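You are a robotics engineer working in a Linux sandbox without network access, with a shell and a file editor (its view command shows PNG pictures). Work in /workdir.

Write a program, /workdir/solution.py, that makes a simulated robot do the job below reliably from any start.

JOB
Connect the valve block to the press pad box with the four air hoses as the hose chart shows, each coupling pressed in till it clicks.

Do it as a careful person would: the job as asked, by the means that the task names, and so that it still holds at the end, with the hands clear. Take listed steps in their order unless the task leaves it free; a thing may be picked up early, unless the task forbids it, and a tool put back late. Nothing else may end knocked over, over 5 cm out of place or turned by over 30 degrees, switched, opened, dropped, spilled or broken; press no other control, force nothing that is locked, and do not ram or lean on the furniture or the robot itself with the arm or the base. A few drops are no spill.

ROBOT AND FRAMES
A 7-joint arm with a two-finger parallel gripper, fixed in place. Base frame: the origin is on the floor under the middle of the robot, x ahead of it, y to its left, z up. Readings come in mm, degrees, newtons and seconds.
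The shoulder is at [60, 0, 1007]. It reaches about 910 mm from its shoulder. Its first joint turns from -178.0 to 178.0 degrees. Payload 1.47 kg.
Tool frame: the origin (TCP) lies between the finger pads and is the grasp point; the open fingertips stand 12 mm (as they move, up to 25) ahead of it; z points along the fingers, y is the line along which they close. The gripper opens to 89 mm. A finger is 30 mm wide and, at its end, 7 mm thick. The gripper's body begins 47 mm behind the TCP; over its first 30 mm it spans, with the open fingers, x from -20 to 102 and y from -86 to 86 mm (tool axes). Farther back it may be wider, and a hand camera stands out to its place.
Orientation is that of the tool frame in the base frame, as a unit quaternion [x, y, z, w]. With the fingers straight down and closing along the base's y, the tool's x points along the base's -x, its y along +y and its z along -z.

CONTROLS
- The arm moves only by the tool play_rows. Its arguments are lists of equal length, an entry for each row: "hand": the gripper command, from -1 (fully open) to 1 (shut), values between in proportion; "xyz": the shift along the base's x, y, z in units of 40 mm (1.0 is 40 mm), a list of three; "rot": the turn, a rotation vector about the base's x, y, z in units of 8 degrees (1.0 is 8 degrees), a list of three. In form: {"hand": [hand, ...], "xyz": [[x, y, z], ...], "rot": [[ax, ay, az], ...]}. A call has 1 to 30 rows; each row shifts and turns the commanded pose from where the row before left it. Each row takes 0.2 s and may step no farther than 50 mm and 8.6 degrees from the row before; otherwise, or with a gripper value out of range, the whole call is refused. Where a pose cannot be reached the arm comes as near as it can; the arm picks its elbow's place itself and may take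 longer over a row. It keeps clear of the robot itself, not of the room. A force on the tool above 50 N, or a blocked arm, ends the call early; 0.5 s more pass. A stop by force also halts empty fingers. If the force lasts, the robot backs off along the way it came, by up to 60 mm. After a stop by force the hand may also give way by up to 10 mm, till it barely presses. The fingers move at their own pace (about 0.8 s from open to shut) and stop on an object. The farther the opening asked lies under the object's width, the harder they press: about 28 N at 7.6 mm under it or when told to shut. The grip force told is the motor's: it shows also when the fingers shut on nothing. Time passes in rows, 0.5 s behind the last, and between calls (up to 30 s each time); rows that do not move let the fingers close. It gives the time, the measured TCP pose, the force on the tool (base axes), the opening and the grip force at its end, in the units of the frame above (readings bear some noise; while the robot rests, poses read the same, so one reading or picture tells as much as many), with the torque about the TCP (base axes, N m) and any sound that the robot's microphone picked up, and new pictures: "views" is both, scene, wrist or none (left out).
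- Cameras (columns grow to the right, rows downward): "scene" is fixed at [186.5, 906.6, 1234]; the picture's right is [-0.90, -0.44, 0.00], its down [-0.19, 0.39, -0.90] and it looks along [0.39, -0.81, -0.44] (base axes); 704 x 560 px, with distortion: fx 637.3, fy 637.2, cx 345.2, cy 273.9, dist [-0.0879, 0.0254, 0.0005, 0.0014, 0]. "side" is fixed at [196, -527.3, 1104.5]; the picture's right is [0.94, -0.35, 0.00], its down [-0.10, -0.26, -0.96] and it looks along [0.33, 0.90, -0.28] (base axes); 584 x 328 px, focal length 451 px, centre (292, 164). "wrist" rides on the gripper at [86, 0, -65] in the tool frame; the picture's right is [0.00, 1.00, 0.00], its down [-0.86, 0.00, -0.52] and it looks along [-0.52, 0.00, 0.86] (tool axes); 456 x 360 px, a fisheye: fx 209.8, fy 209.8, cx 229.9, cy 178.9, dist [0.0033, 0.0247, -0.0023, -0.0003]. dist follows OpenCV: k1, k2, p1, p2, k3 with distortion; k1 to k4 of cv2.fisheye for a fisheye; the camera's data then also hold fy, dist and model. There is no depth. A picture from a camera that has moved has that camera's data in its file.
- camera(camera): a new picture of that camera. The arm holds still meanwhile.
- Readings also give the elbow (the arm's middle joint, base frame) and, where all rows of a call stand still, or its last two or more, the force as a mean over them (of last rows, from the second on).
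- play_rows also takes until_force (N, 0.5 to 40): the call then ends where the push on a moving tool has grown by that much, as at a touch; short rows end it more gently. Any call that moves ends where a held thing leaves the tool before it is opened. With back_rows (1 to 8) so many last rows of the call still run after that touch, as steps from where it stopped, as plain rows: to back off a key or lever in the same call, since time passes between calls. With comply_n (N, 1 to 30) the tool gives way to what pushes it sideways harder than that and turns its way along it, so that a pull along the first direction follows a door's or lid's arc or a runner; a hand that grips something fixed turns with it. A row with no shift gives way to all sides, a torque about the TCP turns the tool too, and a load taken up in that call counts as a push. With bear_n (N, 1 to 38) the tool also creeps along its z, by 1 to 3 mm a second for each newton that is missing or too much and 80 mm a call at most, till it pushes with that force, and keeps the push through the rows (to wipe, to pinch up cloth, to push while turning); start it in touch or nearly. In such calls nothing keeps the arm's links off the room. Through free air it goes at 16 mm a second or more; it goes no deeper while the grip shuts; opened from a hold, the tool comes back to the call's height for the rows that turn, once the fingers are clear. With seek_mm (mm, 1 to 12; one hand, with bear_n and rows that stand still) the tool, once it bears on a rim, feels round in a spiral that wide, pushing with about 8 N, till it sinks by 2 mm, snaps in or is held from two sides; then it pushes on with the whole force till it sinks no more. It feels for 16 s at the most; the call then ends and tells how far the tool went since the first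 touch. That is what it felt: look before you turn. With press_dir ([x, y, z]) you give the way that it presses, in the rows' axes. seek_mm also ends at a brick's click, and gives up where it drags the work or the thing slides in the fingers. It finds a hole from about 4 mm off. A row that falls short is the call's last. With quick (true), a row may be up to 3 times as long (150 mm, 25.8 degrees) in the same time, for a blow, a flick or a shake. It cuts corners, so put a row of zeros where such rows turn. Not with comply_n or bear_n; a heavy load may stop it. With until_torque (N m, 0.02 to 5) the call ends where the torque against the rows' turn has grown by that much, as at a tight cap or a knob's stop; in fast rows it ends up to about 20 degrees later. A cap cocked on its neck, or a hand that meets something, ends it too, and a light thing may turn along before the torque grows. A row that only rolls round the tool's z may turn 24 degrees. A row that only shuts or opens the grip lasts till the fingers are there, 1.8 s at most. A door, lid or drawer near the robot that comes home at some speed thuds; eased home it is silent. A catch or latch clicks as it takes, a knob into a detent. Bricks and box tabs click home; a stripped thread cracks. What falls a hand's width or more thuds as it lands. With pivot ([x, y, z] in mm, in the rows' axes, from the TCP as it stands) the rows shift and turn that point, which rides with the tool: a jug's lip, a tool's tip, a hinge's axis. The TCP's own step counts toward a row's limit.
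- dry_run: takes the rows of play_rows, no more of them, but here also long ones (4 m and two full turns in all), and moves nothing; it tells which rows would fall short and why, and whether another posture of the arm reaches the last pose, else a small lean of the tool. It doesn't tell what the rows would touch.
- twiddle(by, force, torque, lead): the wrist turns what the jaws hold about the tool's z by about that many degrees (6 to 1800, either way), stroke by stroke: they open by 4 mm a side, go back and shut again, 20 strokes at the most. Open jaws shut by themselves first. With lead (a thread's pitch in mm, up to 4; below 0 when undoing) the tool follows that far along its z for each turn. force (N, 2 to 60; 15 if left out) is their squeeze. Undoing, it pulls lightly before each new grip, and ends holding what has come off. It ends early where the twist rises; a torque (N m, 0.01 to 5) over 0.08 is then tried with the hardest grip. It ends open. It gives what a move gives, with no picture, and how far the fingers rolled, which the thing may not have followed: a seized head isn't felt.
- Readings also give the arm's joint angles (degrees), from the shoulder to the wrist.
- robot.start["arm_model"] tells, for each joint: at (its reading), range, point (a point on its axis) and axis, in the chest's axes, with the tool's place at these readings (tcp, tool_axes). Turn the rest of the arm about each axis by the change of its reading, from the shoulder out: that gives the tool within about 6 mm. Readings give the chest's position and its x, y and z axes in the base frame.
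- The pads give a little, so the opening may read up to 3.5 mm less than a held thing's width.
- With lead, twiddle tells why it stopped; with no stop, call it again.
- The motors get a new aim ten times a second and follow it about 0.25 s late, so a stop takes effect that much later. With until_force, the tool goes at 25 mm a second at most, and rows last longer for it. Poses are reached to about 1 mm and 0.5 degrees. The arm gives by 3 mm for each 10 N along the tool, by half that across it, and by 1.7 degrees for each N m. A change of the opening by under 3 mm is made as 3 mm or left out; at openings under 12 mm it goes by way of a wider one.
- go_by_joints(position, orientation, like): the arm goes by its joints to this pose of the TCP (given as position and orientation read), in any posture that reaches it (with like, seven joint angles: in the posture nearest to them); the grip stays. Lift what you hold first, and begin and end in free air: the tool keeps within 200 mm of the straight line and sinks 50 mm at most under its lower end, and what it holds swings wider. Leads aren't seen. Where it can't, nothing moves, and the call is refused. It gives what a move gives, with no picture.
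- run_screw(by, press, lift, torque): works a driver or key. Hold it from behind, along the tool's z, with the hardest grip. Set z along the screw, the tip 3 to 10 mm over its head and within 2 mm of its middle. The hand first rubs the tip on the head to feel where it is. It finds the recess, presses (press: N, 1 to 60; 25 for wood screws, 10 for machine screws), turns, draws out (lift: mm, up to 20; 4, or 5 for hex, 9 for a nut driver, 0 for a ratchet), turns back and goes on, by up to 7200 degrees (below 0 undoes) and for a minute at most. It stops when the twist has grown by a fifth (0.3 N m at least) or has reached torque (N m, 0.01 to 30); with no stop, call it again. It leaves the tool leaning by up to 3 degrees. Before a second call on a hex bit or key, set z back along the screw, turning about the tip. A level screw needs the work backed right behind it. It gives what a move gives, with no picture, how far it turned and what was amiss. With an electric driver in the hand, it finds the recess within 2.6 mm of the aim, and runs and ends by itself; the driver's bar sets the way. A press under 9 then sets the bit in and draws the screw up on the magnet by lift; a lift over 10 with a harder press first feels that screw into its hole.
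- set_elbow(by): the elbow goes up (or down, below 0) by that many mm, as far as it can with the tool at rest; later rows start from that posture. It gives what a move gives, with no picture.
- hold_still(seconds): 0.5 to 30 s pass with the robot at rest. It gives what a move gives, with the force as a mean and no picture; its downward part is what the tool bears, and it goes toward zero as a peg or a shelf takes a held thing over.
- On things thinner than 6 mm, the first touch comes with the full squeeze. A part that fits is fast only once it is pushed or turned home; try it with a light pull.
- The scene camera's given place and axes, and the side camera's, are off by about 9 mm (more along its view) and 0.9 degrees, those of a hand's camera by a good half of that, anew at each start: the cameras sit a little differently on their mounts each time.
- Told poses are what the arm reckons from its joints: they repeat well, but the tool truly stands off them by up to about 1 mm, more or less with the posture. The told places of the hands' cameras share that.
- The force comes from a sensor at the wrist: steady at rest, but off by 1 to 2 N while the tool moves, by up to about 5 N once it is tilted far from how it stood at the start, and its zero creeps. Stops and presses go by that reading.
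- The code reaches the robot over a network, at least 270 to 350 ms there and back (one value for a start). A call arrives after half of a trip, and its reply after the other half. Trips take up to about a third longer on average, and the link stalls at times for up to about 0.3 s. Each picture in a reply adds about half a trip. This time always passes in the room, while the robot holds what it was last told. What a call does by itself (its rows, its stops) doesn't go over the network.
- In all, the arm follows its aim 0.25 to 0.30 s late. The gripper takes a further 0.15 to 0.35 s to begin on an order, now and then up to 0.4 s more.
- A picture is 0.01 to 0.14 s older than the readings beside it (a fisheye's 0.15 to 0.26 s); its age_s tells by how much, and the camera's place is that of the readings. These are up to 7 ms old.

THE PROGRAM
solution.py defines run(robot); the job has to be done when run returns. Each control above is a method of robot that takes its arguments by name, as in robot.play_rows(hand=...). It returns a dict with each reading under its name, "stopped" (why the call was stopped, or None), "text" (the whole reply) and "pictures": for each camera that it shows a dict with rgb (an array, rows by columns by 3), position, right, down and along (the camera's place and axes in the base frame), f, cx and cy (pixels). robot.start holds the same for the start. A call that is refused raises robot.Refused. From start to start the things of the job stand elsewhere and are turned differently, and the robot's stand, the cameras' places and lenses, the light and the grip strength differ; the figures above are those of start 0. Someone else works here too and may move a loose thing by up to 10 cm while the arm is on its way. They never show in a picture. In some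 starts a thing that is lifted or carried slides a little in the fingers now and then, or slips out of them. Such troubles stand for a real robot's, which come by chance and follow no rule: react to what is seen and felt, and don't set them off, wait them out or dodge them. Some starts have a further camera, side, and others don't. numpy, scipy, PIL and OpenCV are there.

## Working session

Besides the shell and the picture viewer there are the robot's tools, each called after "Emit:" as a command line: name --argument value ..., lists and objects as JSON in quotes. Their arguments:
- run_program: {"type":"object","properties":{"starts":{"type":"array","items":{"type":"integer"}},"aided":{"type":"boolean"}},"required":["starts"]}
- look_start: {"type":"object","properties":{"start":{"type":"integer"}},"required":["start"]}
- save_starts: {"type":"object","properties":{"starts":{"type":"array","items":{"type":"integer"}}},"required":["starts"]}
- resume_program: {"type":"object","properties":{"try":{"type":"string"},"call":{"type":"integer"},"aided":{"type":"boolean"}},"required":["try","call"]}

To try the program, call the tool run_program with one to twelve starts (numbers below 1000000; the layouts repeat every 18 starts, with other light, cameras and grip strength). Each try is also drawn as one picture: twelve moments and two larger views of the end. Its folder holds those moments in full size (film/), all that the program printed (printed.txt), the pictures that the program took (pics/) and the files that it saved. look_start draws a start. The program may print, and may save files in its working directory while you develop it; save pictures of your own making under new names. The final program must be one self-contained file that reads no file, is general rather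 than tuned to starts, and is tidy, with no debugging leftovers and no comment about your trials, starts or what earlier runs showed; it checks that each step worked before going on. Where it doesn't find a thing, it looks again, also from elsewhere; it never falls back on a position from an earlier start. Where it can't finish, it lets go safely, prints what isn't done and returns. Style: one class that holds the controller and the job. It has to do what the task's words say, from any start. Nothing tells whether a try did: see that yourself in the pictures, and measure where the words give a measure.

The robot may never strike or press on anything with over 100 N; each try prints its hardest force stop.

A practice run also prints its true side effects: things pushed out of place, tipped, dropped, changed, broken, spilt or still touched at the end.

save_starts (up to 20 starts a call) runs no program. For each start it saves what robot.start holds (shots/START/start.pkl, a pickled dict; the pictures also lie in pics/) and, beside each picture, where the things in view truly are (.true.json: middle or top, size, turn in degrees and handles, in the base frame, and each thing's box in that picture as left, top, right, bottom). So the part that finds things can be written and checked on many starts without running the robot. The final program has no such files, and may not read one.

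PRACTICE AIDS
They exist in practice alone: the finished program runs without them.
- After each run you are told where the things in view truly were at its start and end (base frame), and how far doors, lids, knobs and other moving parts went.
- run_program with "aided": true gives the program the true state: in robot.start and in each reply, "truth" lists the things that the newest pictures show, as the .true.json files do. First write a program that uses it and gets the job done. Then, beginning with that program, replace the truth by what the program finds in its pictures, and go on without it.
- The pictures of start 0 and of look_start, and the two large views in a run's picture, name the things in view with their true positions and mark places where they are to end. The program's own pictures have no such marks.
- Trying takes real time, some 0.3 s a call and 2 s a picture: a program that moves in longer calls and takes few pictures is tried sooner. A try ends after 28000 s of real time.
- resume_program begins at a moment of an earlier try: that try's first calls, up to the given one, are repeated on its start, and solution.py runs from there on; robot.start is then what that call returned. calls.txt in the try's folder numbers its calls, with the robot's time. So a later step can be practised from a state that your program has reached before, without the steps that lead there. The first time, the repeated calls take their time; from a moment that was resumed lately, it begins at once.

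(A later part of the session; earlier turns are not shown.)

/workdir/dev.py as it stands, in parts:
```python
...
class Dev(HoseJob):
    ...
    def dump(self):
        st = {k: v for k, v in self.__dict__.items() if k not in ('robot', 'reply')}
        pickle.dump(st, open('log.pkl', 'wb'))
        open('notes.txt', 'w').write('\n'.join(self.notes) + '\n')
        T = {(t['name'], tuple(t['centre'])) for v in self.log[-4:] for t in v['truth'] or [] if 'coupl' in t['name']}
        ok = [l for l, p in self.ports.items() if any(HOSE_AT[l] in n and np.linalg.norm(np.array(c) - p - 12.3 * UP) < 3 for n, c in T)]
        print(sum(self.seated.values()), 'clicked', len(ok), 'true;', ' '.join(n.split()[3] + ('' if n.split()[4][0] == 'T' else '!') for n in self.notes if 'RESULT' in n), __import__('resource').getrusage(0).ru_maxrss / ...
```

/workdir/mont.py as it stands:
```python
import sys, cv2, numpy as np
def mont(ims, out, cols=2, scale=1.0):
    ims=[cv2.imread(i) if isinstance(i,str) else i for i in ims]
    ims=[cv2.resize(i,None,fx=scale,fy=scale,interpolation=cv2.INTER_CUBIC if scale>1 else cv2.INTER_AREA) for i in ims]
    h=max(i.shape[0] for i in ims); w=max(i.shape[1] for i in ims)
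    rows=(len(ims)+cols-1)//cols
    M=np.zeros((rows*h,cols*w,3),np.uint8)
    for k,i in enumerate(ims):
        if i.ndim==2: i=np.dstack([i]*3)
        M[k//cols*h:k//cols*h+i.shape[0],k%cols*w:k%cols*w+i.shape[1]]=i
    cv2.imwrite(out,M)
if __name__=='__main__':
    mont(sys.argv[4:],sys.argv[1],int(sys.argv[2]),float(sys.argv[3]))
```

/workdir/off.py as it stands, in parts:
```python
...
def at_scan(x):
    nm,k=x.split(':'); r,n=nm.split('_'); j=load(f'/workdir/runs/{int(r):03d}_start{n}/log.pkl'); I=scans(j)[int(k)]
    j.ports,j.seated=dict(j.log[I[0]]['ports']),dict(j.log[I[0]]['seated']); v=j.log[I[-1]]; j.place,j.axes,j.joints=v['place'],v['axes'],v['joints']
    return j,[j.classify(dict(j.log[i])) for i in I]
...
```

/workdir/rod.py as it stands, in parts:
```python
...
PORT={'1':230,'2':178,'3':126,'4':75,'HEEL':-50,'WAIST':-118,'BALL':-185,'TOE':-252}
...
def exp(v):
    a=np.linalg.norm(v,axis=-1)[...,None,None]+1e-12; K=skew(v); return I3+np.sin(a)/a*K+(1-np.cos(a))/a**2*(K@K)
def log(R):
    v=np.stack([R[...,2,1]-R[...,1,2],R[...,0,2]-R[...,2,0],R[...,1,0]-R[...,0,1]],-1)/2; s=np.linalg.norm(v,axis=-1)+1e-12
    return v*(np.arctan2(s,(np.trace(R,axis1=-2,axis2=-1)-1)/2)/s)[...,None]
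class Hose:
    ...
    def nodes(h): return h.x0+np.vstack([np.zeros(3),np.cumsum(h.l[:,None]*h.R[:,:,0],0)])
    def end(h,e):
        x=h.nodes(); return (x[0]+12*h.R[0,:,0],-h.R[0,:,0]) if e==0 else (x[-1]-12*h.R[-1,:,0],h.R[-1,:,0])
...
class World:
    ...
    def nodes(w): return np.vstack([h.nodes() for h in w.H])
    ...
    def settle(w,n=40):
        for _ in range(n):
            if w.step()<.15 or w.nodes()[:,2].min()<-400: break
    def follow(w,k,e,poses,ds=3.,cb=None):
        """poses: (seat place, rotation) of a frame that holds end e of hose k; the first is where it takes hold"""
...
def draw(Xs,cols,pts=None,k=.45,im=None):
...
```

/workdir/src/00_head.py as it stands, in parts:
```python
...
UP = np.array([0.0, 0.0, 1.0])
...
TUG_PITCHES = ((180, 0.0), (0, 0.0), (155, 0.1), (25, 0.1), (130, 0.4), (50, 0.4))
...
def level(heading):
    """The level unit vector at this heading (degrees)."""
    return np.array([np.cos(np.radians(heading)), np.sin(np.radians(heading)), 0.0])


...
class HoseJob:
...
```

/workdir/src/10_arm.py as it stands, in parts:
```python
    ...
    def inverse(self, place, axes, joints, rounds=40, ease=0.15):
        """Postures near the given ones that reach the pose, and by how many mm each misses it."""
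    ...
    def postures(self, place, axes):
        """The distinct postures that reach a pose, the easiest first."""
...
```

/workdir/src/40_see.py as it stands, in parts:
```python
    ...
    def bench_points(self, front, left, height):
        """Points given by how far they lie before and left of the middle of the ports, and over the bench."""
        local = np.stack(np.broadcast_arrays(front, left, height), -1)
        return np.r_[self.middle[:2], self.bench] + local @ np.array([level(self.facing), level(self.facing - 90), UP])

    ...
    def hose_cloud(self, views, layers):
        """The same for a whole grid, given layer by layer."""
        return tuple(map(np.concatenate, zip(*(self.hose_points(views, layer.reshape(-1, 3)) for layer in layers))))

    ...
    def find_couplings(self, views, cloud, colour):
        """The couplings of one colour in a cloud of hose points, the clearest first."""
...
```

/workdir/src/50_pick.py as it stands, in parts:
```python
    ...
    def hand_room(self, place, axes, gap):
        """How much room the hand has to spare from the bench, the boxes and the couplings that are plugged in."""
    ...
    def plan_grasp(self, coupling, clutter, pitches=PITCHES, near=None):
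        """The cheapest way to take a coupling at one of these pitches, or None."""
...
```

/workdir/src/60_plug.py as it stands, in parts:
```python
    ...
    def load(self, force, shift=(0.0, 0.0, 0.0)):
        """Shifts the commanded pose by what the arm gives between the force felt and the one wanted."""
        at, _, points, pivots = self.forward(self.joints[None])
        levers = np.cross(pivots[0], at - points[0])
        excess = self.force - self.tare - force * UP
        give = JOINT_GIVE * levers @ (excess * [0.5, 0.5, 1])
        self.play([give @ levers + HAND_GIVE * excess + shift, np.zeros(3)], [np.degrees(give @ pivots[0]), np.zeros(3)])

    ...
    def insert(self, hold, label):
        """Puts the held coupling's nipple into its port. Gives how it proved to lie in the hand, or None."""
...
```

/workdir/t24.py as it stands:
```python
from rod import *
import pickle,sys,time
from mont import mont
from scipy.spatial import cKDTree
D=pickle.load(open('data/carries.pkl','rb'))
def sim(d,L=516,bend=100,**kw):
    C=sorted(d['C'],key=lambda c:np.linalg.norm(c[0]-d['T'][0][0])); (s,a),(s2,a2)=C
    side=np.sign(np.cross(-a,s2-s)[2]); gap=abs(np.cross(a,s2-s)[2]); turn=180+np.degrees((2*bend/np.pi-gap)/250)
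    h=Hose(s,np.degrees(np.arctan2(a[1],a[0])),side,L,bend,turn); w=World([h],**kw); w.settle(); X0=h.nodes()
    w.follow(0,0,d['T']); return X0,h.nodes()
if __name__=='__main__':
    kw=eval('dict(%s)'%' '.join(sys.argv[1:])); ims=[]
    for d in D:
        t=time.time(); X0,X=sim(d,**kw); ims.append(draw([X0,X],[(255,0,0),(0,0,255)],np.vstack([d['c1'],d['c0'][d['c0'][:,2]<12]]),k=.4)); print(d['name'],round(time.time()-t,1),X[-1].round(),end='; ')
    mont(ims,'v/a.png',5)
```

View /workdir/v/a.png

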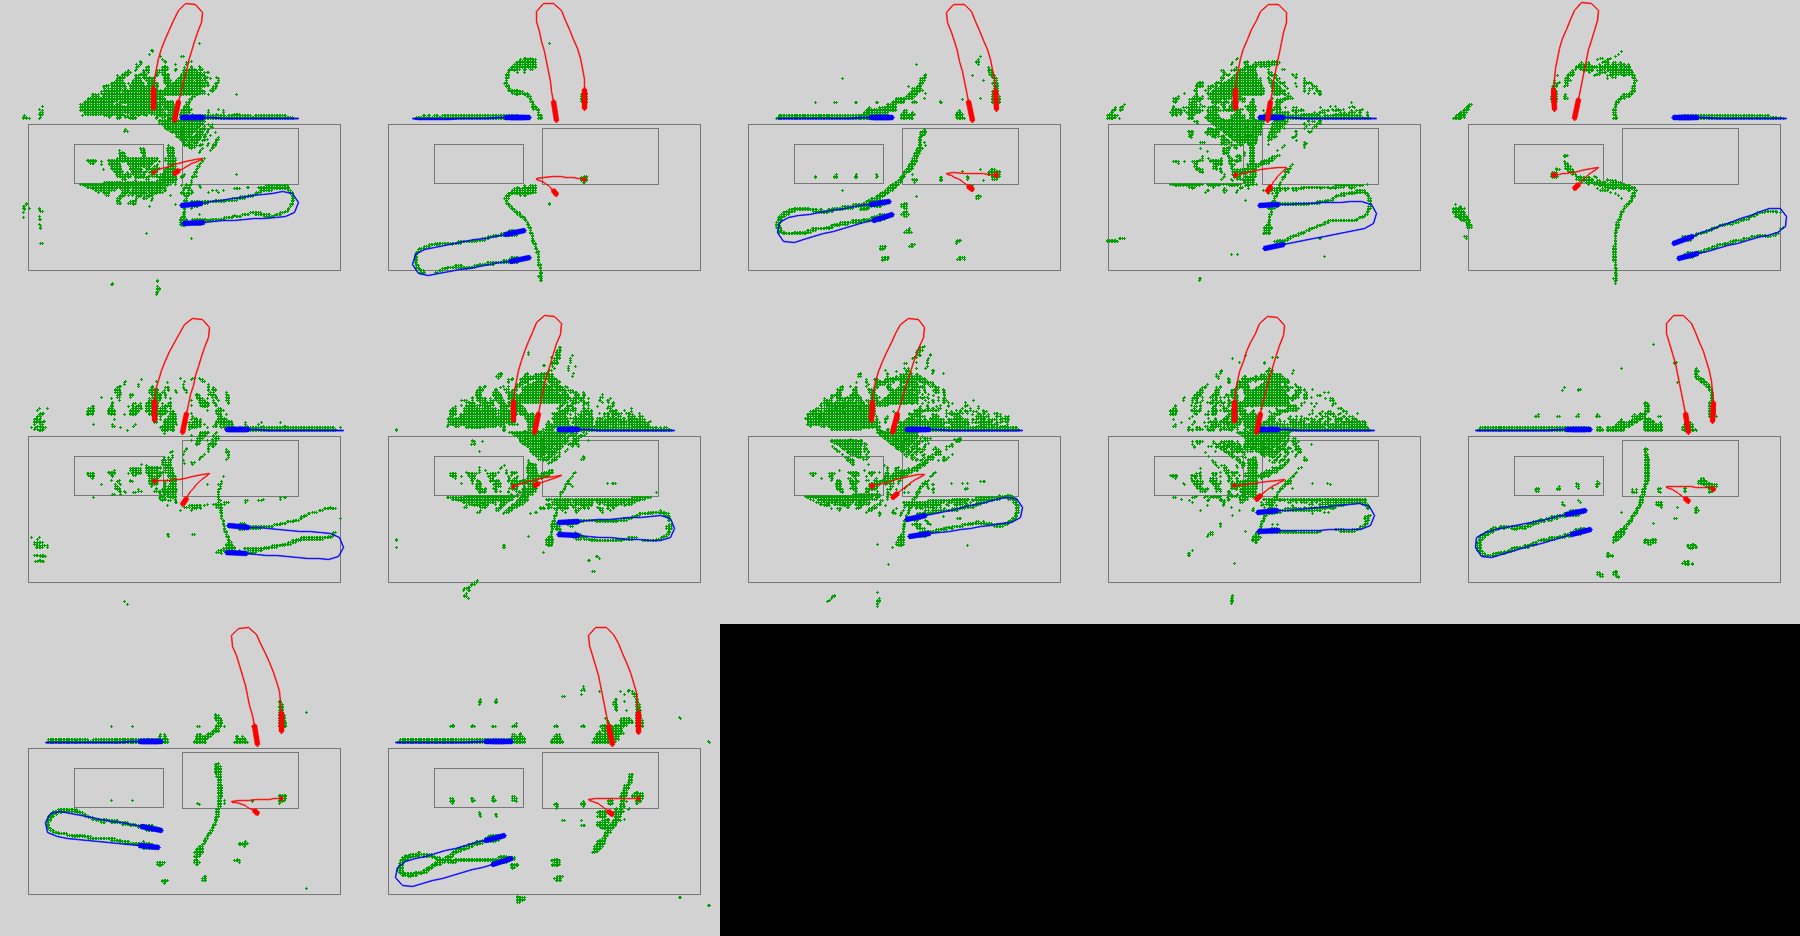

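```bash
cd /workdir && cat > t25.py <<'E'
from t24 import *
from multiprocessing import Pool
D[4]['C1']=[(np.array([-283.,10,-14]),np.array([-.9,0,-.4]))]
def ev(kw):
    e=[]
    for d in D:
        try: X=sim(d,**kw)[1]
        except Exception: e.append(200); continue
        a=(X[-1]-X[-2])/49; s,b=d['C1'][0]; e.append(np.linalg.norm(X[-1]-12*a-s)+40*np.linalg.norm(a-b))
    return np.mean(np.minimum(e,150)),np.round(e).astype(int)
K=['Lg','Wc','gj','mu','bend']; m=np.log([150,300,.7,.6,90]); sd=np.array([.2,.8,.7,.5,.2]); rng=np.random.default_rng(0); A=[]
with Pool(2) as P:
    for g in range(4):
        X=m+sd*rng.normal(size=(36,5)); R=P.map(ev,[dict(zip(K,np.exp(x))) for x in X]); A=sorted(A+[(r[0],x,r[1]) for r,x in zip(R,X)],key=lambda a:a[0])
        B=np.array([a[1] for a in A[:8]]); m=B.mean(0); sd=B.std(0)+.02
for a in A[:8]: print(round(a[0]),np.exp(a[1]).round(2),a[2])
E
time python t25.py
```

```text
58 [1.7468e+02 3.9151e+02 5.1000e-01 3.8000e-01 1.9756e+02] [ 25  53 252  28  66  59  19  17  23 105  53  96]
60 [161.87 380.55   0.65   0.41 159.76] [ 35  58 246  43  99  30  10   9  16  95  41 133]
61 [163.76 271.25   0.73   0.44 160.07] [ 40  56 271  26  62  59  19  15  17 126  68  90]
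62 [160.52 338.83   0.66   0.43  91.61] [ 45  60 259  31  92  52  25  21  27 100  40 104]
62 [162.42 335.81   1.19   0.56 176.02] [ 24  62 209  41 155  26  22  19  25  68  25 135]
62 [1.6533e+02 4.1631e+02 8.1000e-01 3.6000e-01 2.0950e+02] [ 35  55 249  41  78  54  18  19  17 109  55 117]
63 [161.05 177.81   0.64   0.89 121.33] [ 30  92 209  40 171  34  16  17  23  65  17 123]
63 [162.   298.82   1.29   0.65 109.64] [ 28  93 218  39 171  31  22  16  26  63  14 131]
real	6m28.143s
user	11m40.286s
sys	0m0.087s
```

```bash
cd /workdir && python t24.py Lg=162,Wc=330,gj=.7,mu=.45,bend=110 >/dev/null
```

```text
(no output)
```

View /workdir/v/a.png

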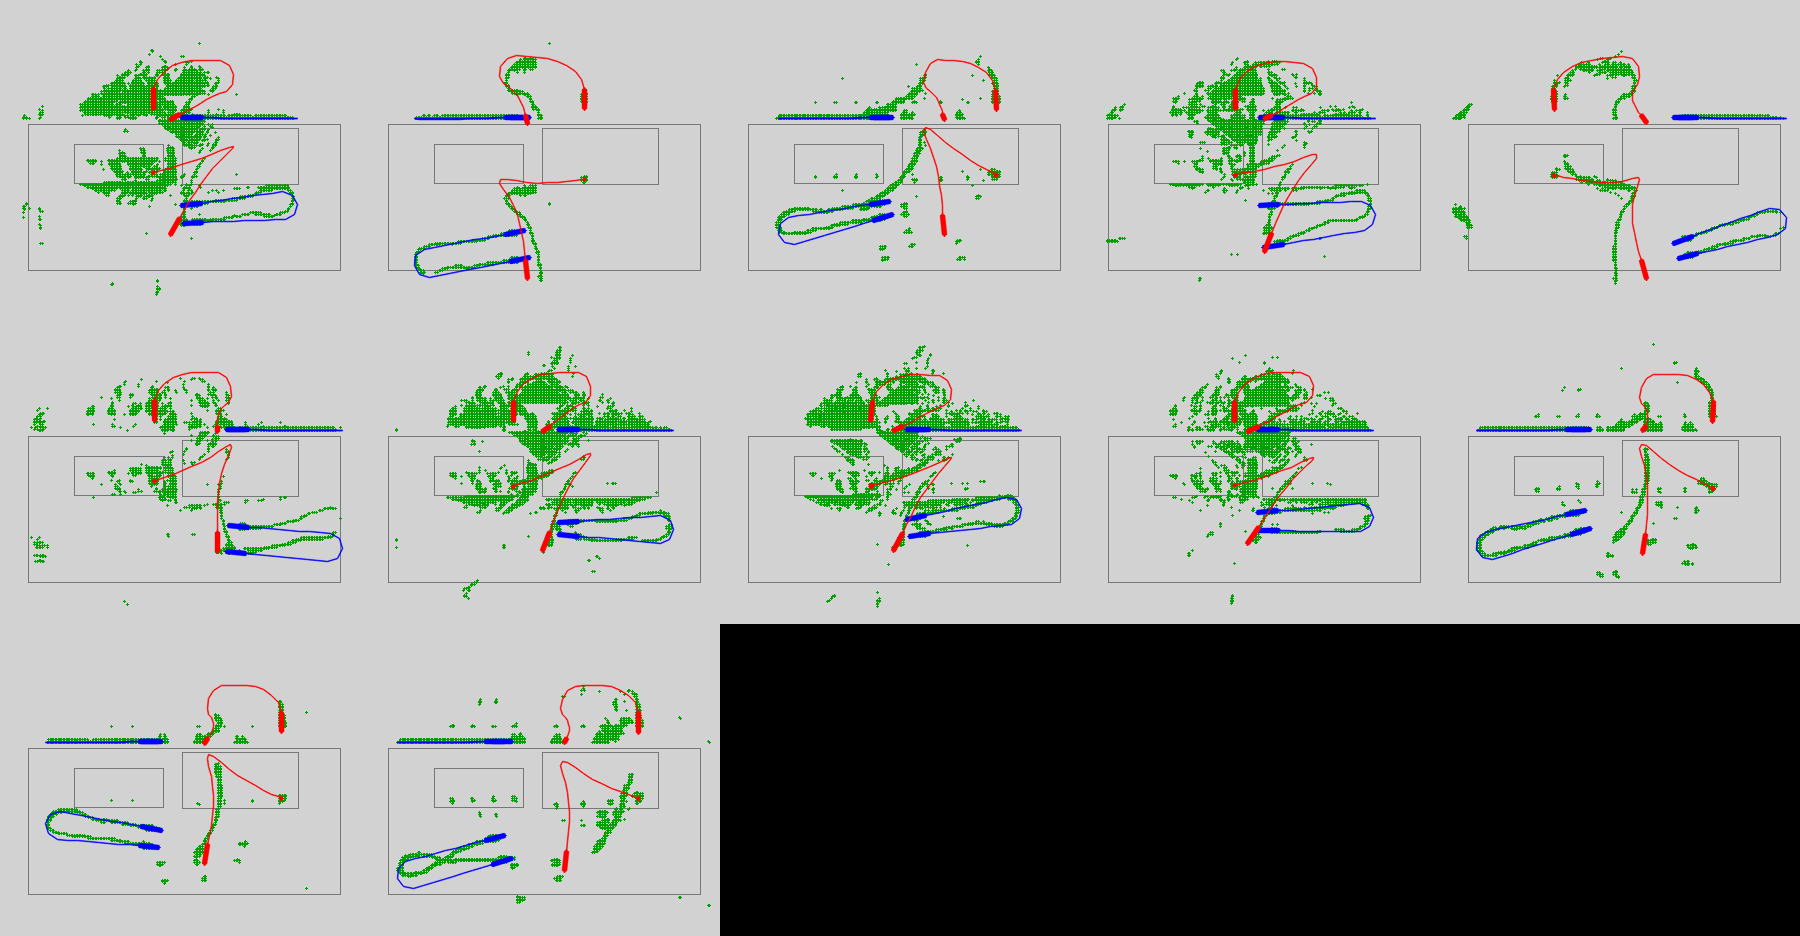

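```bash
cd /workdir
python - <<'E'
import json,glob,numpy as np,pickle
np.set_printoptions(precision=0,suppress=True,linewidth=200)
out=[]
for n in range(18):
    T={}
    for f in glob.glob(f'/workdir/shots/{n}/pics/*.true.json'):
        t=json.load(open(f)); t=t if isinstance(t,list) else t['things']
        for x in t: T[(x['name'],tuple(x.get('centre',x.get('top',[0]))))]=x
    T=list(T.values())
    if n==0:
        for t in T: print({k:v for k,v in t.items() if k!='box'})
E
```

```text
{'name': 'red air hose', 'centre': [509.0, 481.0, 740.0], 'corners': [[577.0, 556.0, 740.0], [539.0, 579.0, 734.0], [444.0, 378.0, 739.0], [471.0, 366.0, 738.0]], 'top_z': 746.0}
{'name': 'red coupling', 'centre': [432.0, 359.0, 738.0], 'size': [15.0, 15.0, 48.0], 'yaw': -26.0, 'tilt': 89, 'foot_top_z': [729.0, 747.0]}
{'name': 'red coupling', 'centre': [466.0, 345.0, 739.0], 'size': [15.0, 15.0, 48.0], 'yaw': -23.0, 'tilt': 91, 'foot_top_z': [729.0, 748.0]}
{'name': 'blue air hose', 'centre': [543.0, -34.0, 735.0], 'corners': [[601.0, -125.0, 732.0], [518.0, 88.0, 741.0], [477.0, 74.0, 738.0], [554.0, -135.0, 732.0]], 'top_z': 741.0}
{'name': 'blue coupling', 'centre': [469.0, 95.0, 738.0], 'size': [15.0, 15.0, 48.0], 'yaw': 35.0, 'tilt': 90, 'foot_top_z': [731.0, 746.0]}
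{'name': 'blue coupling', 'centre': [509.0, 108.0, 739.0], 'size': [15.0, 15.0, 48.0], 'yaw': -55.0, 'tilt': 84, 'foot_top_z': [728.0, 749.0]}
{'name': 'yellow air hose', 'centre': [516.0, 431.0, 735.0], 'corners': [[561.0, 314.0, 738.0], [516.0, 534.0, 740.0], [475.0, 532.0, 737.0], [523.0, 307.0, 738.0]], 'top_z': 740.0}
{'name': 'yellow coupling', 'centre': [528.0, 286.0, 738.0], 'size': [15.0, 15.0, 48.0], 'yaw': -169.0, 'tilt': 90, 'foot_top_z': [730.0, 746.0]}
{'name': 'yellow coupling', 'centre': [567.0, 292.0, 738.0], 'size': [15.0, 15.0, 48.0], 'yaw': -168.0, 'tilt': 90, 'foot_top_z': [730.0, 746.0]}
{'name': 'black air hose', 'centre': [557.0, 62.0, 739.0], 'corners': [[577.0, 183.0, 738.0], [558.0, 184.0, 741.0], [524.0, -30.0, 747.0], [572.0, -40.0, 742.0]], 'top_z': 747.0}
{'name': 'black coupling', 'centre': [559.0, 206.0, 739.0], 'size': [15.0, 15.0, 48.0], 'yaw': -77.0, 'tilt': 83, 'foot_top_z': [728.0, 749.0]}
{'name': 'black coupling', 'centre': [578.0, 205.0, 738.0], 'size': [15.0, 15.0, 48.0], 'yaw': 177.0, 'tilt': 90, 'foot_top_z': [730.0, 747.0]}
```

```bash
cd /workdir && python - <<'E'
import json,glob,numpy as np,pickle
np.set_printoptions(precision=0,suppress=True,linewidth=200)
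names=set()
for n in range(18):
    for f in glob.glob(f'/workdir/shots/{n}/pics/*.true.json'):
        t=json.load(open(f)); t=t if isinstance(t,list) else t['things']
        names|={x['name'] for x in t}
print(names)
E
python - <<'E'
import os; os.chdir('/workdir')
import sys; sys.path.insert(0,'.')
from off import *
import json
G={}
for n in range(18):
    for d in sorted(glob.glob(f'runs/*_start{n}/log.pkl'))[::-1][:1]:
        L=pickle.load(open(d,'rb'))
        if 'middle' not in L or 'facing' not in L: continue
        A=np.array([-level(L['facing']),level(L['facing']-90),UP]); o=np.r_[L['middle'][:2],L['bench']]
        G[n]={k:L[k] for k in ('middle','facing','bench','ports','scale','arm','chest')}
        print(n,((L['chest']+L['arm']['point'][1]-o)@A.T).round(),round(L['facing']),end='; ')
pickle.dump(G,open('data/geom.pkl','wb'))
print(L['arm']['range'])
E
```

```text
{'hose chart', 'red air hose', 'blue coupling', 'valve block', 'yellow coupling', 'blue air hose', 'black coupling', 'yellow air hose', 'press pad box', 'red coupling', 'black air hose'}
0 [-593. -250.  276.] 184; 1 [-607. -154.  268.] 178; 2 [-603. -143.  279.] 172; 3 [-533. -331.  278.] 190; 4 [-614. -131.  283.] 183; 5 [-516. -238.  272.] 169; 6 [-596. -116.  283.] 188; 7 [-560. -158.  278.] 183; 8 [-574. -283.  280.] 164; 9 [-617. -173.  283.] 192; 10 [-570. -251.  283.] 161; 12 [-592. -252.  271.] 175; 14 [-628. -193.  276.] 165; [[-175.  175.]
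 [-116.  118.]
 [-175.  175.]
 [  -3.  181.]
 [-175.  175.]
 [ -95.  178.]
 [-175.  175.]]
```

```bash
cd /workdir && cat > lay.py <<'E'
"""layouts for the hose model, from the saved starts"""
from rod import *
import json,glob,pickle
from mont import mont
np.set_printoptions(precision=0,suppress=True,linewidth=200)
PAR=dict(Lg=162,Wc=330,gj=.7,mu=.45)
COL={'red':(0,0,255),'blue':(255,80,0),'yellow':(0,170,220),'black':(0,0,0)}
FAR={'red':'WAIST','blue':'2','yellow':'TOE','black':'4'}; NEAR={'red':'1','blue':'HEEL','yellow':'3','black':'BALL'}
def read():
    out={}
    for n in range(18):
        T={}
        for f in glob.glob(f'/workdir/shots/{n}/pics/*.true.json'):
            t=json.load(open(f)); t=t if isinstance(t,list) else t['things']
            for x in t: T[(x['name'],tuple(x['centre']))]=x
        g=lambda s:[t for t in T.values() if t['name']==s]
        v,p=np.array(g('valve block')[0]['centre'][:2]),np.array(g('press pad box')[0]['centre'][:2]); a=np.arctan2(*(v-p)[::-1])-np.arctan2(303,-18)
        A=np.array([[np.cos(a),np.sin(a)],[-np.sin(a),np.cos(a)]]); f=lambda q:(np.array(q)[...,:2]-(v+p)/2)@A.T+[39,0]
        out[n]={}
        for c in COL:
            C=f([t['centre'] for t in g(c+' coupling')]); K=f(g(c+' air hose')[0]['corners']); far=K[np.argsort(-np.linalg.norm(K-C.mean(0),axis=1))[:2]].mean(0)
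            if len(C)==2: out[n][c]=(C[np.argsort(-C[:,0])],far)
    return out
LAY=read()
def make(n,c,rng,jit=1):
    """end 0 is the rear coupling"""
    C,far=LAY[n][c]; sh=rng.normal(0,6*jit,2); d=C.mean(0)-far+rng.normal(0,10*jit,2); d/=np.linalg.norm(d); gap=max(abs(d[0]*(C[1]-C[0])[1]-d[1]*(C[1]-C[0])[0]),20)
    side=1 if c in('red','yellow') else -1; bend=rng.uniform(100,140); extra=np.degrees((2*bend/np.pi-gap)/225)
    h=Hose(C[0]+12*d+sh,np.degrees(np.arctan2(d[1],d[0]))-side*extra/2,side,516*rng.uniform(.96,1.04),bend,180+extra,z=8,wav=.05,rng=rng)
    z=np.r_[0,0,2.5*np.sin(np.arange(N-1)*rng.uniform(.3,.6)+rng.uniform(0,7)),0,0]; h.R=h.R@exp(-np.outer(np.diff(z)/h.l,[0,1,0])); h.c=c
    return h
def world(n,cols,rng,jit=1,**kw):
    p={k:v*np.exp(rng.normal(0,s*jit)) for (k,v),s in zip(PAR.items(),(.03,.1,.1,.2))}; H=[make(n,c,rng,jit) for c in cols]
    w=World(H,**{**p,'edge':max(rng.uniform(220,255),max(-h.nodes()[[0,1,M-1,M],0].min() for h in H)+12),**kw}); w.settle(); return w
def ori(s,yaw,pitch,tilt=0,roll=0):
    """columns: coupling axis, way the fingers point. s=+1: the coupling first points left; yaw turns it to the robot, pitch down; tilt swings the tip to the robot"""
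    a=np.array([0,s,0.]); w=np.array([0,0,-1.]); R=np.column_stack([a,w,np.cross(a,w)])
    return exp(np.radians([0,tilt,0.]))@exp(np.radians([0,0,s*yaw*1.]))@R@exp(np.radians([0,0,pitch*1.]))@exp(np.radians([s*roll*1.,0,0]))
def grasp(h,e):
    p,a=h.end(e); down=np.array([0,0,-1.]) if abs(a[2])<.9 else np.array([1.,0,0]); w=down-a*(a@down); w/=np.linalg.norm(w); return p,np.column_stack([a,w,np.cross(a,w)])
def glide(P,q,S,n=8):
    """as the program's glide: swing about the vertical and tilt together; never swings through the back"""
    p,R=P[-1]; hd=lambda R:np.arctan2(-R[0,2],R[1,2])%(2*np.pi); sw=np.array([0,0,hd(S)-hd(R)]); t=Ro.from_matrix(exp(-sw)@S@R.T).as_rotvec()
    P+=[(p+(np.array(q)-p)*k/n,exp(sw*k/n)@exp(t*k/n)@R) for k in range(1,n+1)]
def ending(P,lab,s):
    port=np.array([0,PORT[lab],38.]); yw=np.clip(np.degrees(np.arctan2(PORT[lab]+200,640))/2,-15,15); way=np.array([np.cos(np.radians(yw)),np.sin(np.radians(yw)),0]); R=ori(s,90+s*yw,90)
    glide(P,port-100*way+[0,0,60],ori(s,90+s*yw,66)); glide(P,port-55*way+[0,25,35],R,1); P+=[(port-35*way+[0,0,20],R),(port+[0,0,18],R),(port,R)]
    return P
def old_path(h,e,lab):
    p,R=grasp(h,e); P=[(p,R),(np.r_[p[:2],95],R),(np.r_[min(p[0],-110),p[1],95],R)]; return ending(P,lab,1)
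E
cat > t26.py <<'E'
from lay import *
import time
rng=np.random.default_rng(0); ims=[]
for n in range(18):
    t=time.time(); w=world(n,list(LAY[n]),rng); ims.append(draw([h.nodes() for h in w.H],[COL[h.c] for h in w.H],k=.35)[100:])
print(time.time()-t)
for n,c in((2,'red'),(2,'blue'),(9,'red'),(9,'blue'),(4,'yellow'),(0,'black'),(7,'black'),(10,'red'),(3,'yellow'),(0,'blue'),(6,'red'),(6,'yellow')):
    w=world(n,[c],rng); h=w.H[0]; Xs=[]; w.follow(0,0,old_path(h,0,FAR[c]),cb=lambda:Xs.append(h.nodes())); S=Xs[::len(Xs)//6]
    im=draw(S+[h.nodes()],[(150,150,150)]*len(S)+[COL[c]],np.array([x[-1] for x in Xs]),k=.35); ims.append(im)
ims=[np.vstack([i,np.zeros((ims[-1].shape[0]-i.shape[0],)+i.shape[1:],np.uint8)]) for i in ims]
mont(ims[:6]+ims[18:],'v/a.png',6)
E
python t26.py
```

```text
Traceback (most recent call last):
  File "/workdir/t26.py", line 1, in <module>
    from lay import *
  File "/workdir/lay.py", line 24, in <module>
    LAY=read()
  File "/workdir/lay.py", line 17, in read
    v,p=np.array(g('valve block')[0]['centre'][:2]),np.array(g('press pad box')[0]['centre'][:2]); a=np.arctan2(*(v-p)[::-1])-np.arctan2(303,-18)
                 ~~~~~~~~~~~~~~~~^^^
IndexError: list index out of range
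```

View /workdir/v/a.png

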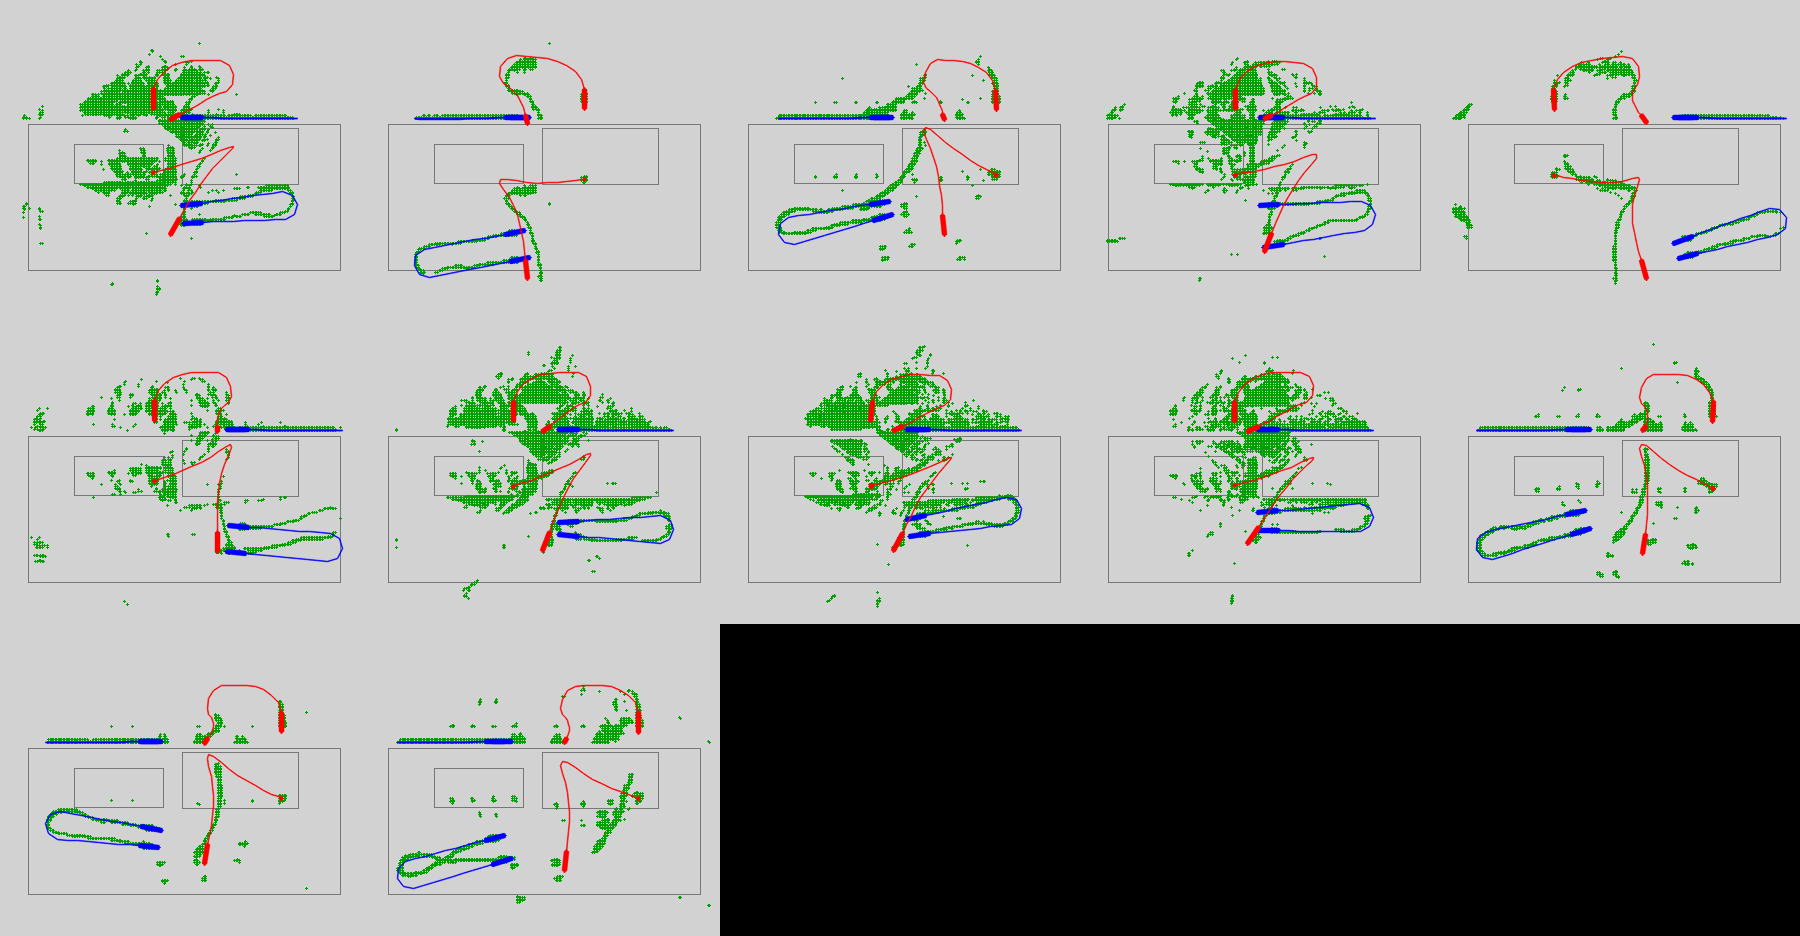

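```bash
cd /workdir && python - <<'E'
s=open('lay.py').read()
s=s.replace("        v,p=np","        if not(g('valve block') and g('press pad box') and all(len(g(c+' coupling'))==2 and g(c+' air hose') for c in COL)): continue\n        v,p=np")
open('lay.py','w').write(s)
s=open('t26.py').read().replace("in range(18)","in LAY").replace("print(time.time()-t)","print(time.time()-t,list(LAY))").replace("    w=world(n,[c],rng);","    if n not in LAY: n=1\n    w=world(n,[c],rng);"); open('t26.py','w').write(s)
E
rm v/a.png; python t26.py
```

```text
0.3204989433288574 [3, 4, 5, 7, 11, 15]Traceback (most recent call last):
  File "/workdir/t26.py", line 9, in <module>
    w=world(n,[c],rng); h=w.H[0]; Xs=[]; w.follow(0,0,old_path(h,0,FAR[c]),cb=lambda:Xs.append(h.nodes())); S=Xs[::len(Xs)//6]
  File "/workdir/lay.py", line 34, in world
    p={k:v*np.exp(rng.normal(0,s*jit)) for (k,v),s in zip(PAR.items(),(.03,.1,.1,.2))}; H=[make(n,c,rng,jit) for c in cols]
                                                                                           ~~~~^^^^^^^^^^^^^
  File "/workdir/lay.py", line 28, in make
    C,far=LAY[n][c]; sh=rng.normal(0,6*jit,2); d=C.mean(0)-far+rng.normal(0,10*jit,2); d/=np.linalg.norm(d); gap=max(abs(d[0]*(C[1]-C[0])[1]-d[1]*(C[1]-C[0])[0]),20)
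          ~~~^^^
KeyError: 1
```

View /workdir/v/a.png

```text
The path /workdir/v/a.png does not exist. Please provide a valid path.
```

```bash
cd /workdir && python - <<'E'
import json,glob,collections
for n in range(18):
    T={}
    for f in glob.glob(f'/workdir/shots/{n}/pics/*.true.json'):
        t=json.load(open(f)); t=t if isinstance(t,list) else t['things']
        for x in t: T[(x['name'],tuple(x['centre']))]=x
    c=collections.Counter(k[0] for k in T); print(n,len(T),[k for k in ('valve block','press pad box','hose chart') if not c[k]],[(k,v) for k,v in c.items() if 'coup' in k and v!=2],end='; ')
E
```

```text
0 12 ['valve block', 'press pad box', 'hose chart'] []; 1 12 ['valve block', 'press pad box', 'hose chart'] []; 2 12 ['valve block', 'press pad box', 'hose chart'] []; 3 14 ['hose chart'] []; 4 14 ['hose chart'] []; 5 15 [] []; 6 13 ['valve block', 'hose chart'] []; 7 15 [] []; 8 12 ['valve block', 'press pad box', 'hose chart'] []; 9 13 ['press pad box', 'hose chart'] []; 10 12 ['valve block', 'press pad box', 'hose chart'] []; 11 14 ['hose chart'] []; 12 13 ['valve block', 'hose chart'] []; 13 13 ['press pad box', 'hose chart'] []; 14 13 ['valve block', 'hose chart'] []; 15 14 ['hose chart'] []; 16 12 ['valve block', 'press pad box', 'hose chart'] []; 17 13 ['press pad box', 'hose chart'] []; 
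```

```bash
cd /workdir && python - <<'E'
s=open('lay.py').read()
a=s.index("        if not(g('valve"); b=s.index("        out[n]={}")
s=s[:a]+"""        if n in GEOM: a=np.radians(GEOM[n]['facing']-180); o=GEOM[n]['middle'][:2]; sh=0
        elif g('valve block') and g('press pad box'):
            v,p=np.array(g('valve block')[0]['centre'][:2]),np.array(g('press pad box')[0]['centre'][:2]); a=np.arctan2(*(v-p)[::-1])-np.arctan2(303,-18); o=(v+p)/2; sh=39
        else: continue
        A=np.array([[np.cos(a),np.sin(a)],[-np.sin(a),np.cos(a)]]); f=lambda q:(np.array(q)[...,:2]-o)@A.T+[sh,0]
"""+s[b:]
s=s.replace("def read():","GEOM=pickle.load(open('/workdir/data/geom.pkl','rb'))\ndef read():")
open('lay.py','w').write(s)
E
python t26.py
```

```text
0.1962130069732666 [0, 1, 2, 3, 4, 5, 6, 7, 8, 9, 10, 11, 12, 14, 15]
```

View /workdir/v/a.png

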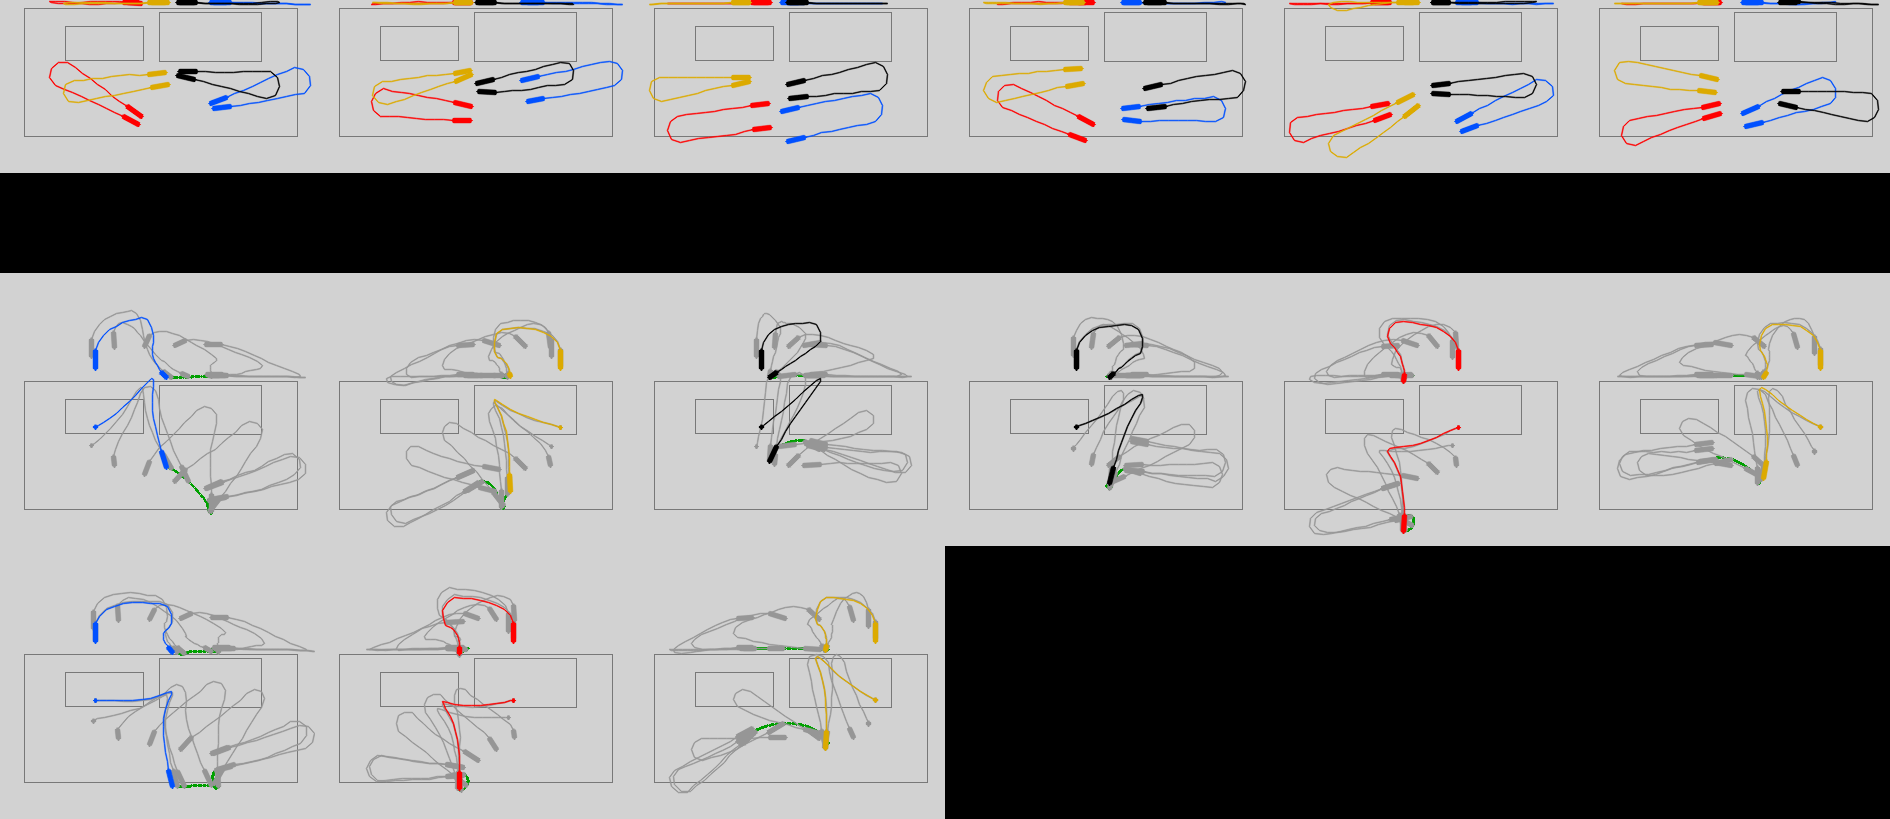

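```bash
cd /workdir && cat > t27.py <<'E'
from lay import *
from multiprocessing import Pool
import sys
def path(h,e,lab,way):
    p,R=grasp(h,e); s=np.sign(PORT[lab]); P=[(p,R),(p+[0,0,40],R)]
    if way is None: return old_path(h,e,lab)
    for f,share,d,z,*o in way: glide(P,[-f,p[1]+share*(PORT[lab]-p[1])+s*d,z],ori(s,*o) if o else R)
    return ending(P,lab,s)
def one(a):
    n,c,e,way,seed=a; rng=np.random.default_rng([n,len(c),seed]); w=world(n,[c],rng); h=w.H[0]; T=[]
    w.follow(0,e,path(h,e,FAR[c],way),cb=lambda:T.append(h.end(1-e)[0])); T=np.array(T); p,ax=h.end(1-e)
    return np.r_[T[0,0]-T[:,0].min(),-T[:,0].min(),-p[0],p[1],p[2],ax]
WAYS={'old':None,'A250':[(110,0,0,250),(110,1,0,250,0,30)],'A200':[(110,0,0,200),(110,1,0,200,0,30)],'B300':[(110,0,0,300),(110,1,0,300,0,30)],
'C':[(100,0,0,90),(100,1,60,90,0,0)],'D':[(110,0,0,150,45,0),(110,1,0,150,90,0)],'E':[(110,0,0,150),(110,1,0,200,45,30)],'F':[(110,0,0,150),(110,1,0,260,60,30)],'G':[(130,0,0,150),(130,1,0,320,60,30)]}
if __name__=='__main__':
  with Pool(2) as P:
    for k,way in WAYS.items():
      for e in (0,1):
        R=np.array(P.map(one,[(n,c,e,way,0) for c in COL for n in LAY])); f=R[:,2]; print(k,e,'over',(R[:,1]>np.maximum(225,R[:,1]-R[:,0]+8)).sum(),'end>215',(f>215).sum(),'<75',(f<75).sum(),[np.percentile(x,[10,50,90]).astype(int).tolist() for x in f.reshape(4,-1)],'ax',(10*np.median(R[:,[5,7]],0)),flush=True)
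E
time python t27.py
```

```text
old 0 over 23 end>215 10 <75 0 [[164, 182, 266], [121, 149, 235], [107, 143, 159], [112, 131, 153]] ax [-9. -2.]
old 1 over 4 end>215 0 <75 23 [[78, 94, 143], [58, 66, 82], [16, 72, 96], [32, 92, 101]] ax [-4. -3.]
A250 0 over 9 end>215 3 <75 4 [[158, 178, 235], [127, 142, 161], [62, 93, 136], [89, 121, 141]] ax [-9. -3.]
A250 1 over 0 end>215 0 <75 40 [[60, 84, 109], [51, 71, 79], [25, 58, 69], [31, 64, 90]] ax [-5. -3.]
A200 0 over 26 end>215 12 <75 8 [[157, 187, 260], [137, 158, 253], [39, 78, 151], [81, 124, 142]] ax [-9. -3.]
A200 1 over 0 end>215 0 <75 35 [[82, 91, 112], [53, 64, 81], [-33, 31, 70], [37, 60, 97]] ax [-4. -3.]
B300 0 over 8 end>215 1 <75 3 [[154, 177, 198], [117, 138, 153], [73, 98, 134], [89, 118, 138]] ax [-9. -3.]
B300 1 over 0 end>215 0 <75 40 [[58, 78, 96], [49, 64, 81], [30, 58, 79], [30, 57, 76]] ax [-5. -4.]
C 0 over 37 end>215 33 <75 8 [[224, 269, 283], [244, 271, 289], [48, 93, 253], [68, 123, 167]] ax [-4. -8.]
C 1 over 14 end>215 5 <75 25 [[83, 92, 136], [72, 95, 260], [-68, 41, 75], [-5, 68, 94]] ax [-7. -4.]
D 0 over 7 end>215 3 <75 0 [[153, 165, 260], [110, 135, 159], [116, 131, 145], [123, 133, 147]] ax [-9. -2.]
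D 1 over 16 end>215 1 <75 16 [[73, 98, 126], [64, 79, 99], [71, 103, 121], [69, 82, 95]] ax [-8. -3.]
E 0 over 11 end>215 5 <75 3 [[152, 176, 254], [124, 138, 203], [73, 135, 158], [98, 132, 150]] ax [-9. -2.]
E 1 over 0 end>215 0 <75 29 [[77, 87, 115], [56, 65, 79], [8, 62, 75], [31, 87, 97]] ax [-4. -3.]
F 0 over 7 end>215 3 <75 3 [[138, 157, 250], [112, 122, 143], [74, 115, 131], [93, 127, 137]] ax [-9. -3.]
F 1 over 0 end>215 0 <75 40 [[72, 83, 92], [51, 60, 71], [18, 53, 73], [34, 72, 89]] ax [-3. -3.]
G 0 over 8 end>215 4 <75 4 [[129, 148, 266], [113, 122, 136], [71, 94, 121], [84, 118, 132]] ax [-9. -3.]
G 1 over 0 end>215 0 <75 36 [[68, 89, 98], [51, 62, 72], [31, 58, 83], [35, 62, 84]] ax [-3. -3.]
real	4m47.504s
user	9m1.899s
sys	0m0.135s
```

```bash
cd /workdir && cat mock.py | head -40; python - <<'E'
import sys; sys.path.insert(0,'/workdir')
from off import *
import cProfile,pstats
j,V=at_scan('16_3:0'); HoseJob.note=lambda *a:None
c=j.hose_cloud(V,(j.bench_points(*np.mgrid[-140:330:4, -520:520:4], h) for h in range(3, 290, 4))); C=j.find_couplings(V,c,'red')[:2]
for f in (lambda:j.plan_grasp(C[0],c[0]),lambda:j.plan_grasp(C[0],c[0],TUG_PITCHES),lambda:j.postures(j.place,j.axes),lambda:j.inverse(j.place,j.axes,j.joints,3,0),lambda:j.hand_room(j.place,j.axes,21)):
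    t=time.time(); f(); print(round(time.time()-t,4))
print([(c[1]==i).sum() for i in range(4)])
E
```

```text
"""crash test of solution.py with a kinematic mock robot that replays logged pictures"""
import pickle, sys, numpy as np, solution as S, os
from scipy.spatial.transform import Rotation as R
L=pickle.load(open(sys.argv[1] if len(sys.argv)>1 else 'runs/013_start0/log.pkl','rb'))['log']
rng=np.random.default_rng(1)
class Mock:
    class Refused(Exception): pass
    start=pickle.load(open('shots/0/start.pkl','rb'))
    def __init__(m):
        m.k=S.HoseJob(m); m.p=m.k.place; m.A=m.k.axes; m.q=m.k.joints; m.gap=89; m.t=0; m.n=0
    def r(m,**k):
        m.t+=1
        if m.t>int(os.environ.get('N',330)): raise SystemExit('mock: enough')
        return {**{'position':m.p,'orientation':R.from_matrix(m.A).as_quat(),'joint angles':m.q,'force':[0,0,0],'torque':[0,0,0],'finger_gap':m.gap,'t':m.t,'stopped':None},**k}
    def hold_still(m,seconds): return m.r()
    def play_rows(m,hand,xyz,rot,**o):
        assert 0<len(hand)==len(xyz)==len(rot)<=30 and np.linalg.norm(xyz,axis=1).max()<=1.25 and np.linalg.norm(rot,axis=1).max()<=1.075 and abs(hand[0])<=1
        for x,w in zip(xyz,rot): m.p=m.p+40*np.array(x); m.A=R.from_rotvec(8*np.array(w),degrees=True).as_matrix()@m.A
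        m.q=m.k.inverse(m.p,m.A,m.q,10,0)[0][0]; m.gap=44.4*(1-hand[0]) or 15.3
        return m.r(heard='snap' if rng.random()<.03 else None, stopped='the force on the tool changed by' if o and rng.random()<.08 else None)
    def go_by_joints(m,position,orientation,like):
        if rng.random()<.1: raise m.Refused('no')
        m.p=np.array(position); m.A=R.from_quat(orientation).as_matrix(); m.q=np.array(like); return m.r()
    def camera(m,camera):
        m.n+=camera=='wrist'
        pool=L[:16] if m.n<22 else L[-4:]
        v=min(pool,key=lambda v:np.linalg.norm(v['place']-m.p)+100*np.linalg.norm(v['axes']-m.A))
        return {'pictures':{camera:v},'truth':v['truth']}
os.makedirs('/tmp/mock',exist_ok=True); m=Mock(); os.chdir('/tmp/mock')
S.run(m)
0.3466
0.5028
0.0323
0.0007
0.0013
[644, 798, 1699, 1327]
```

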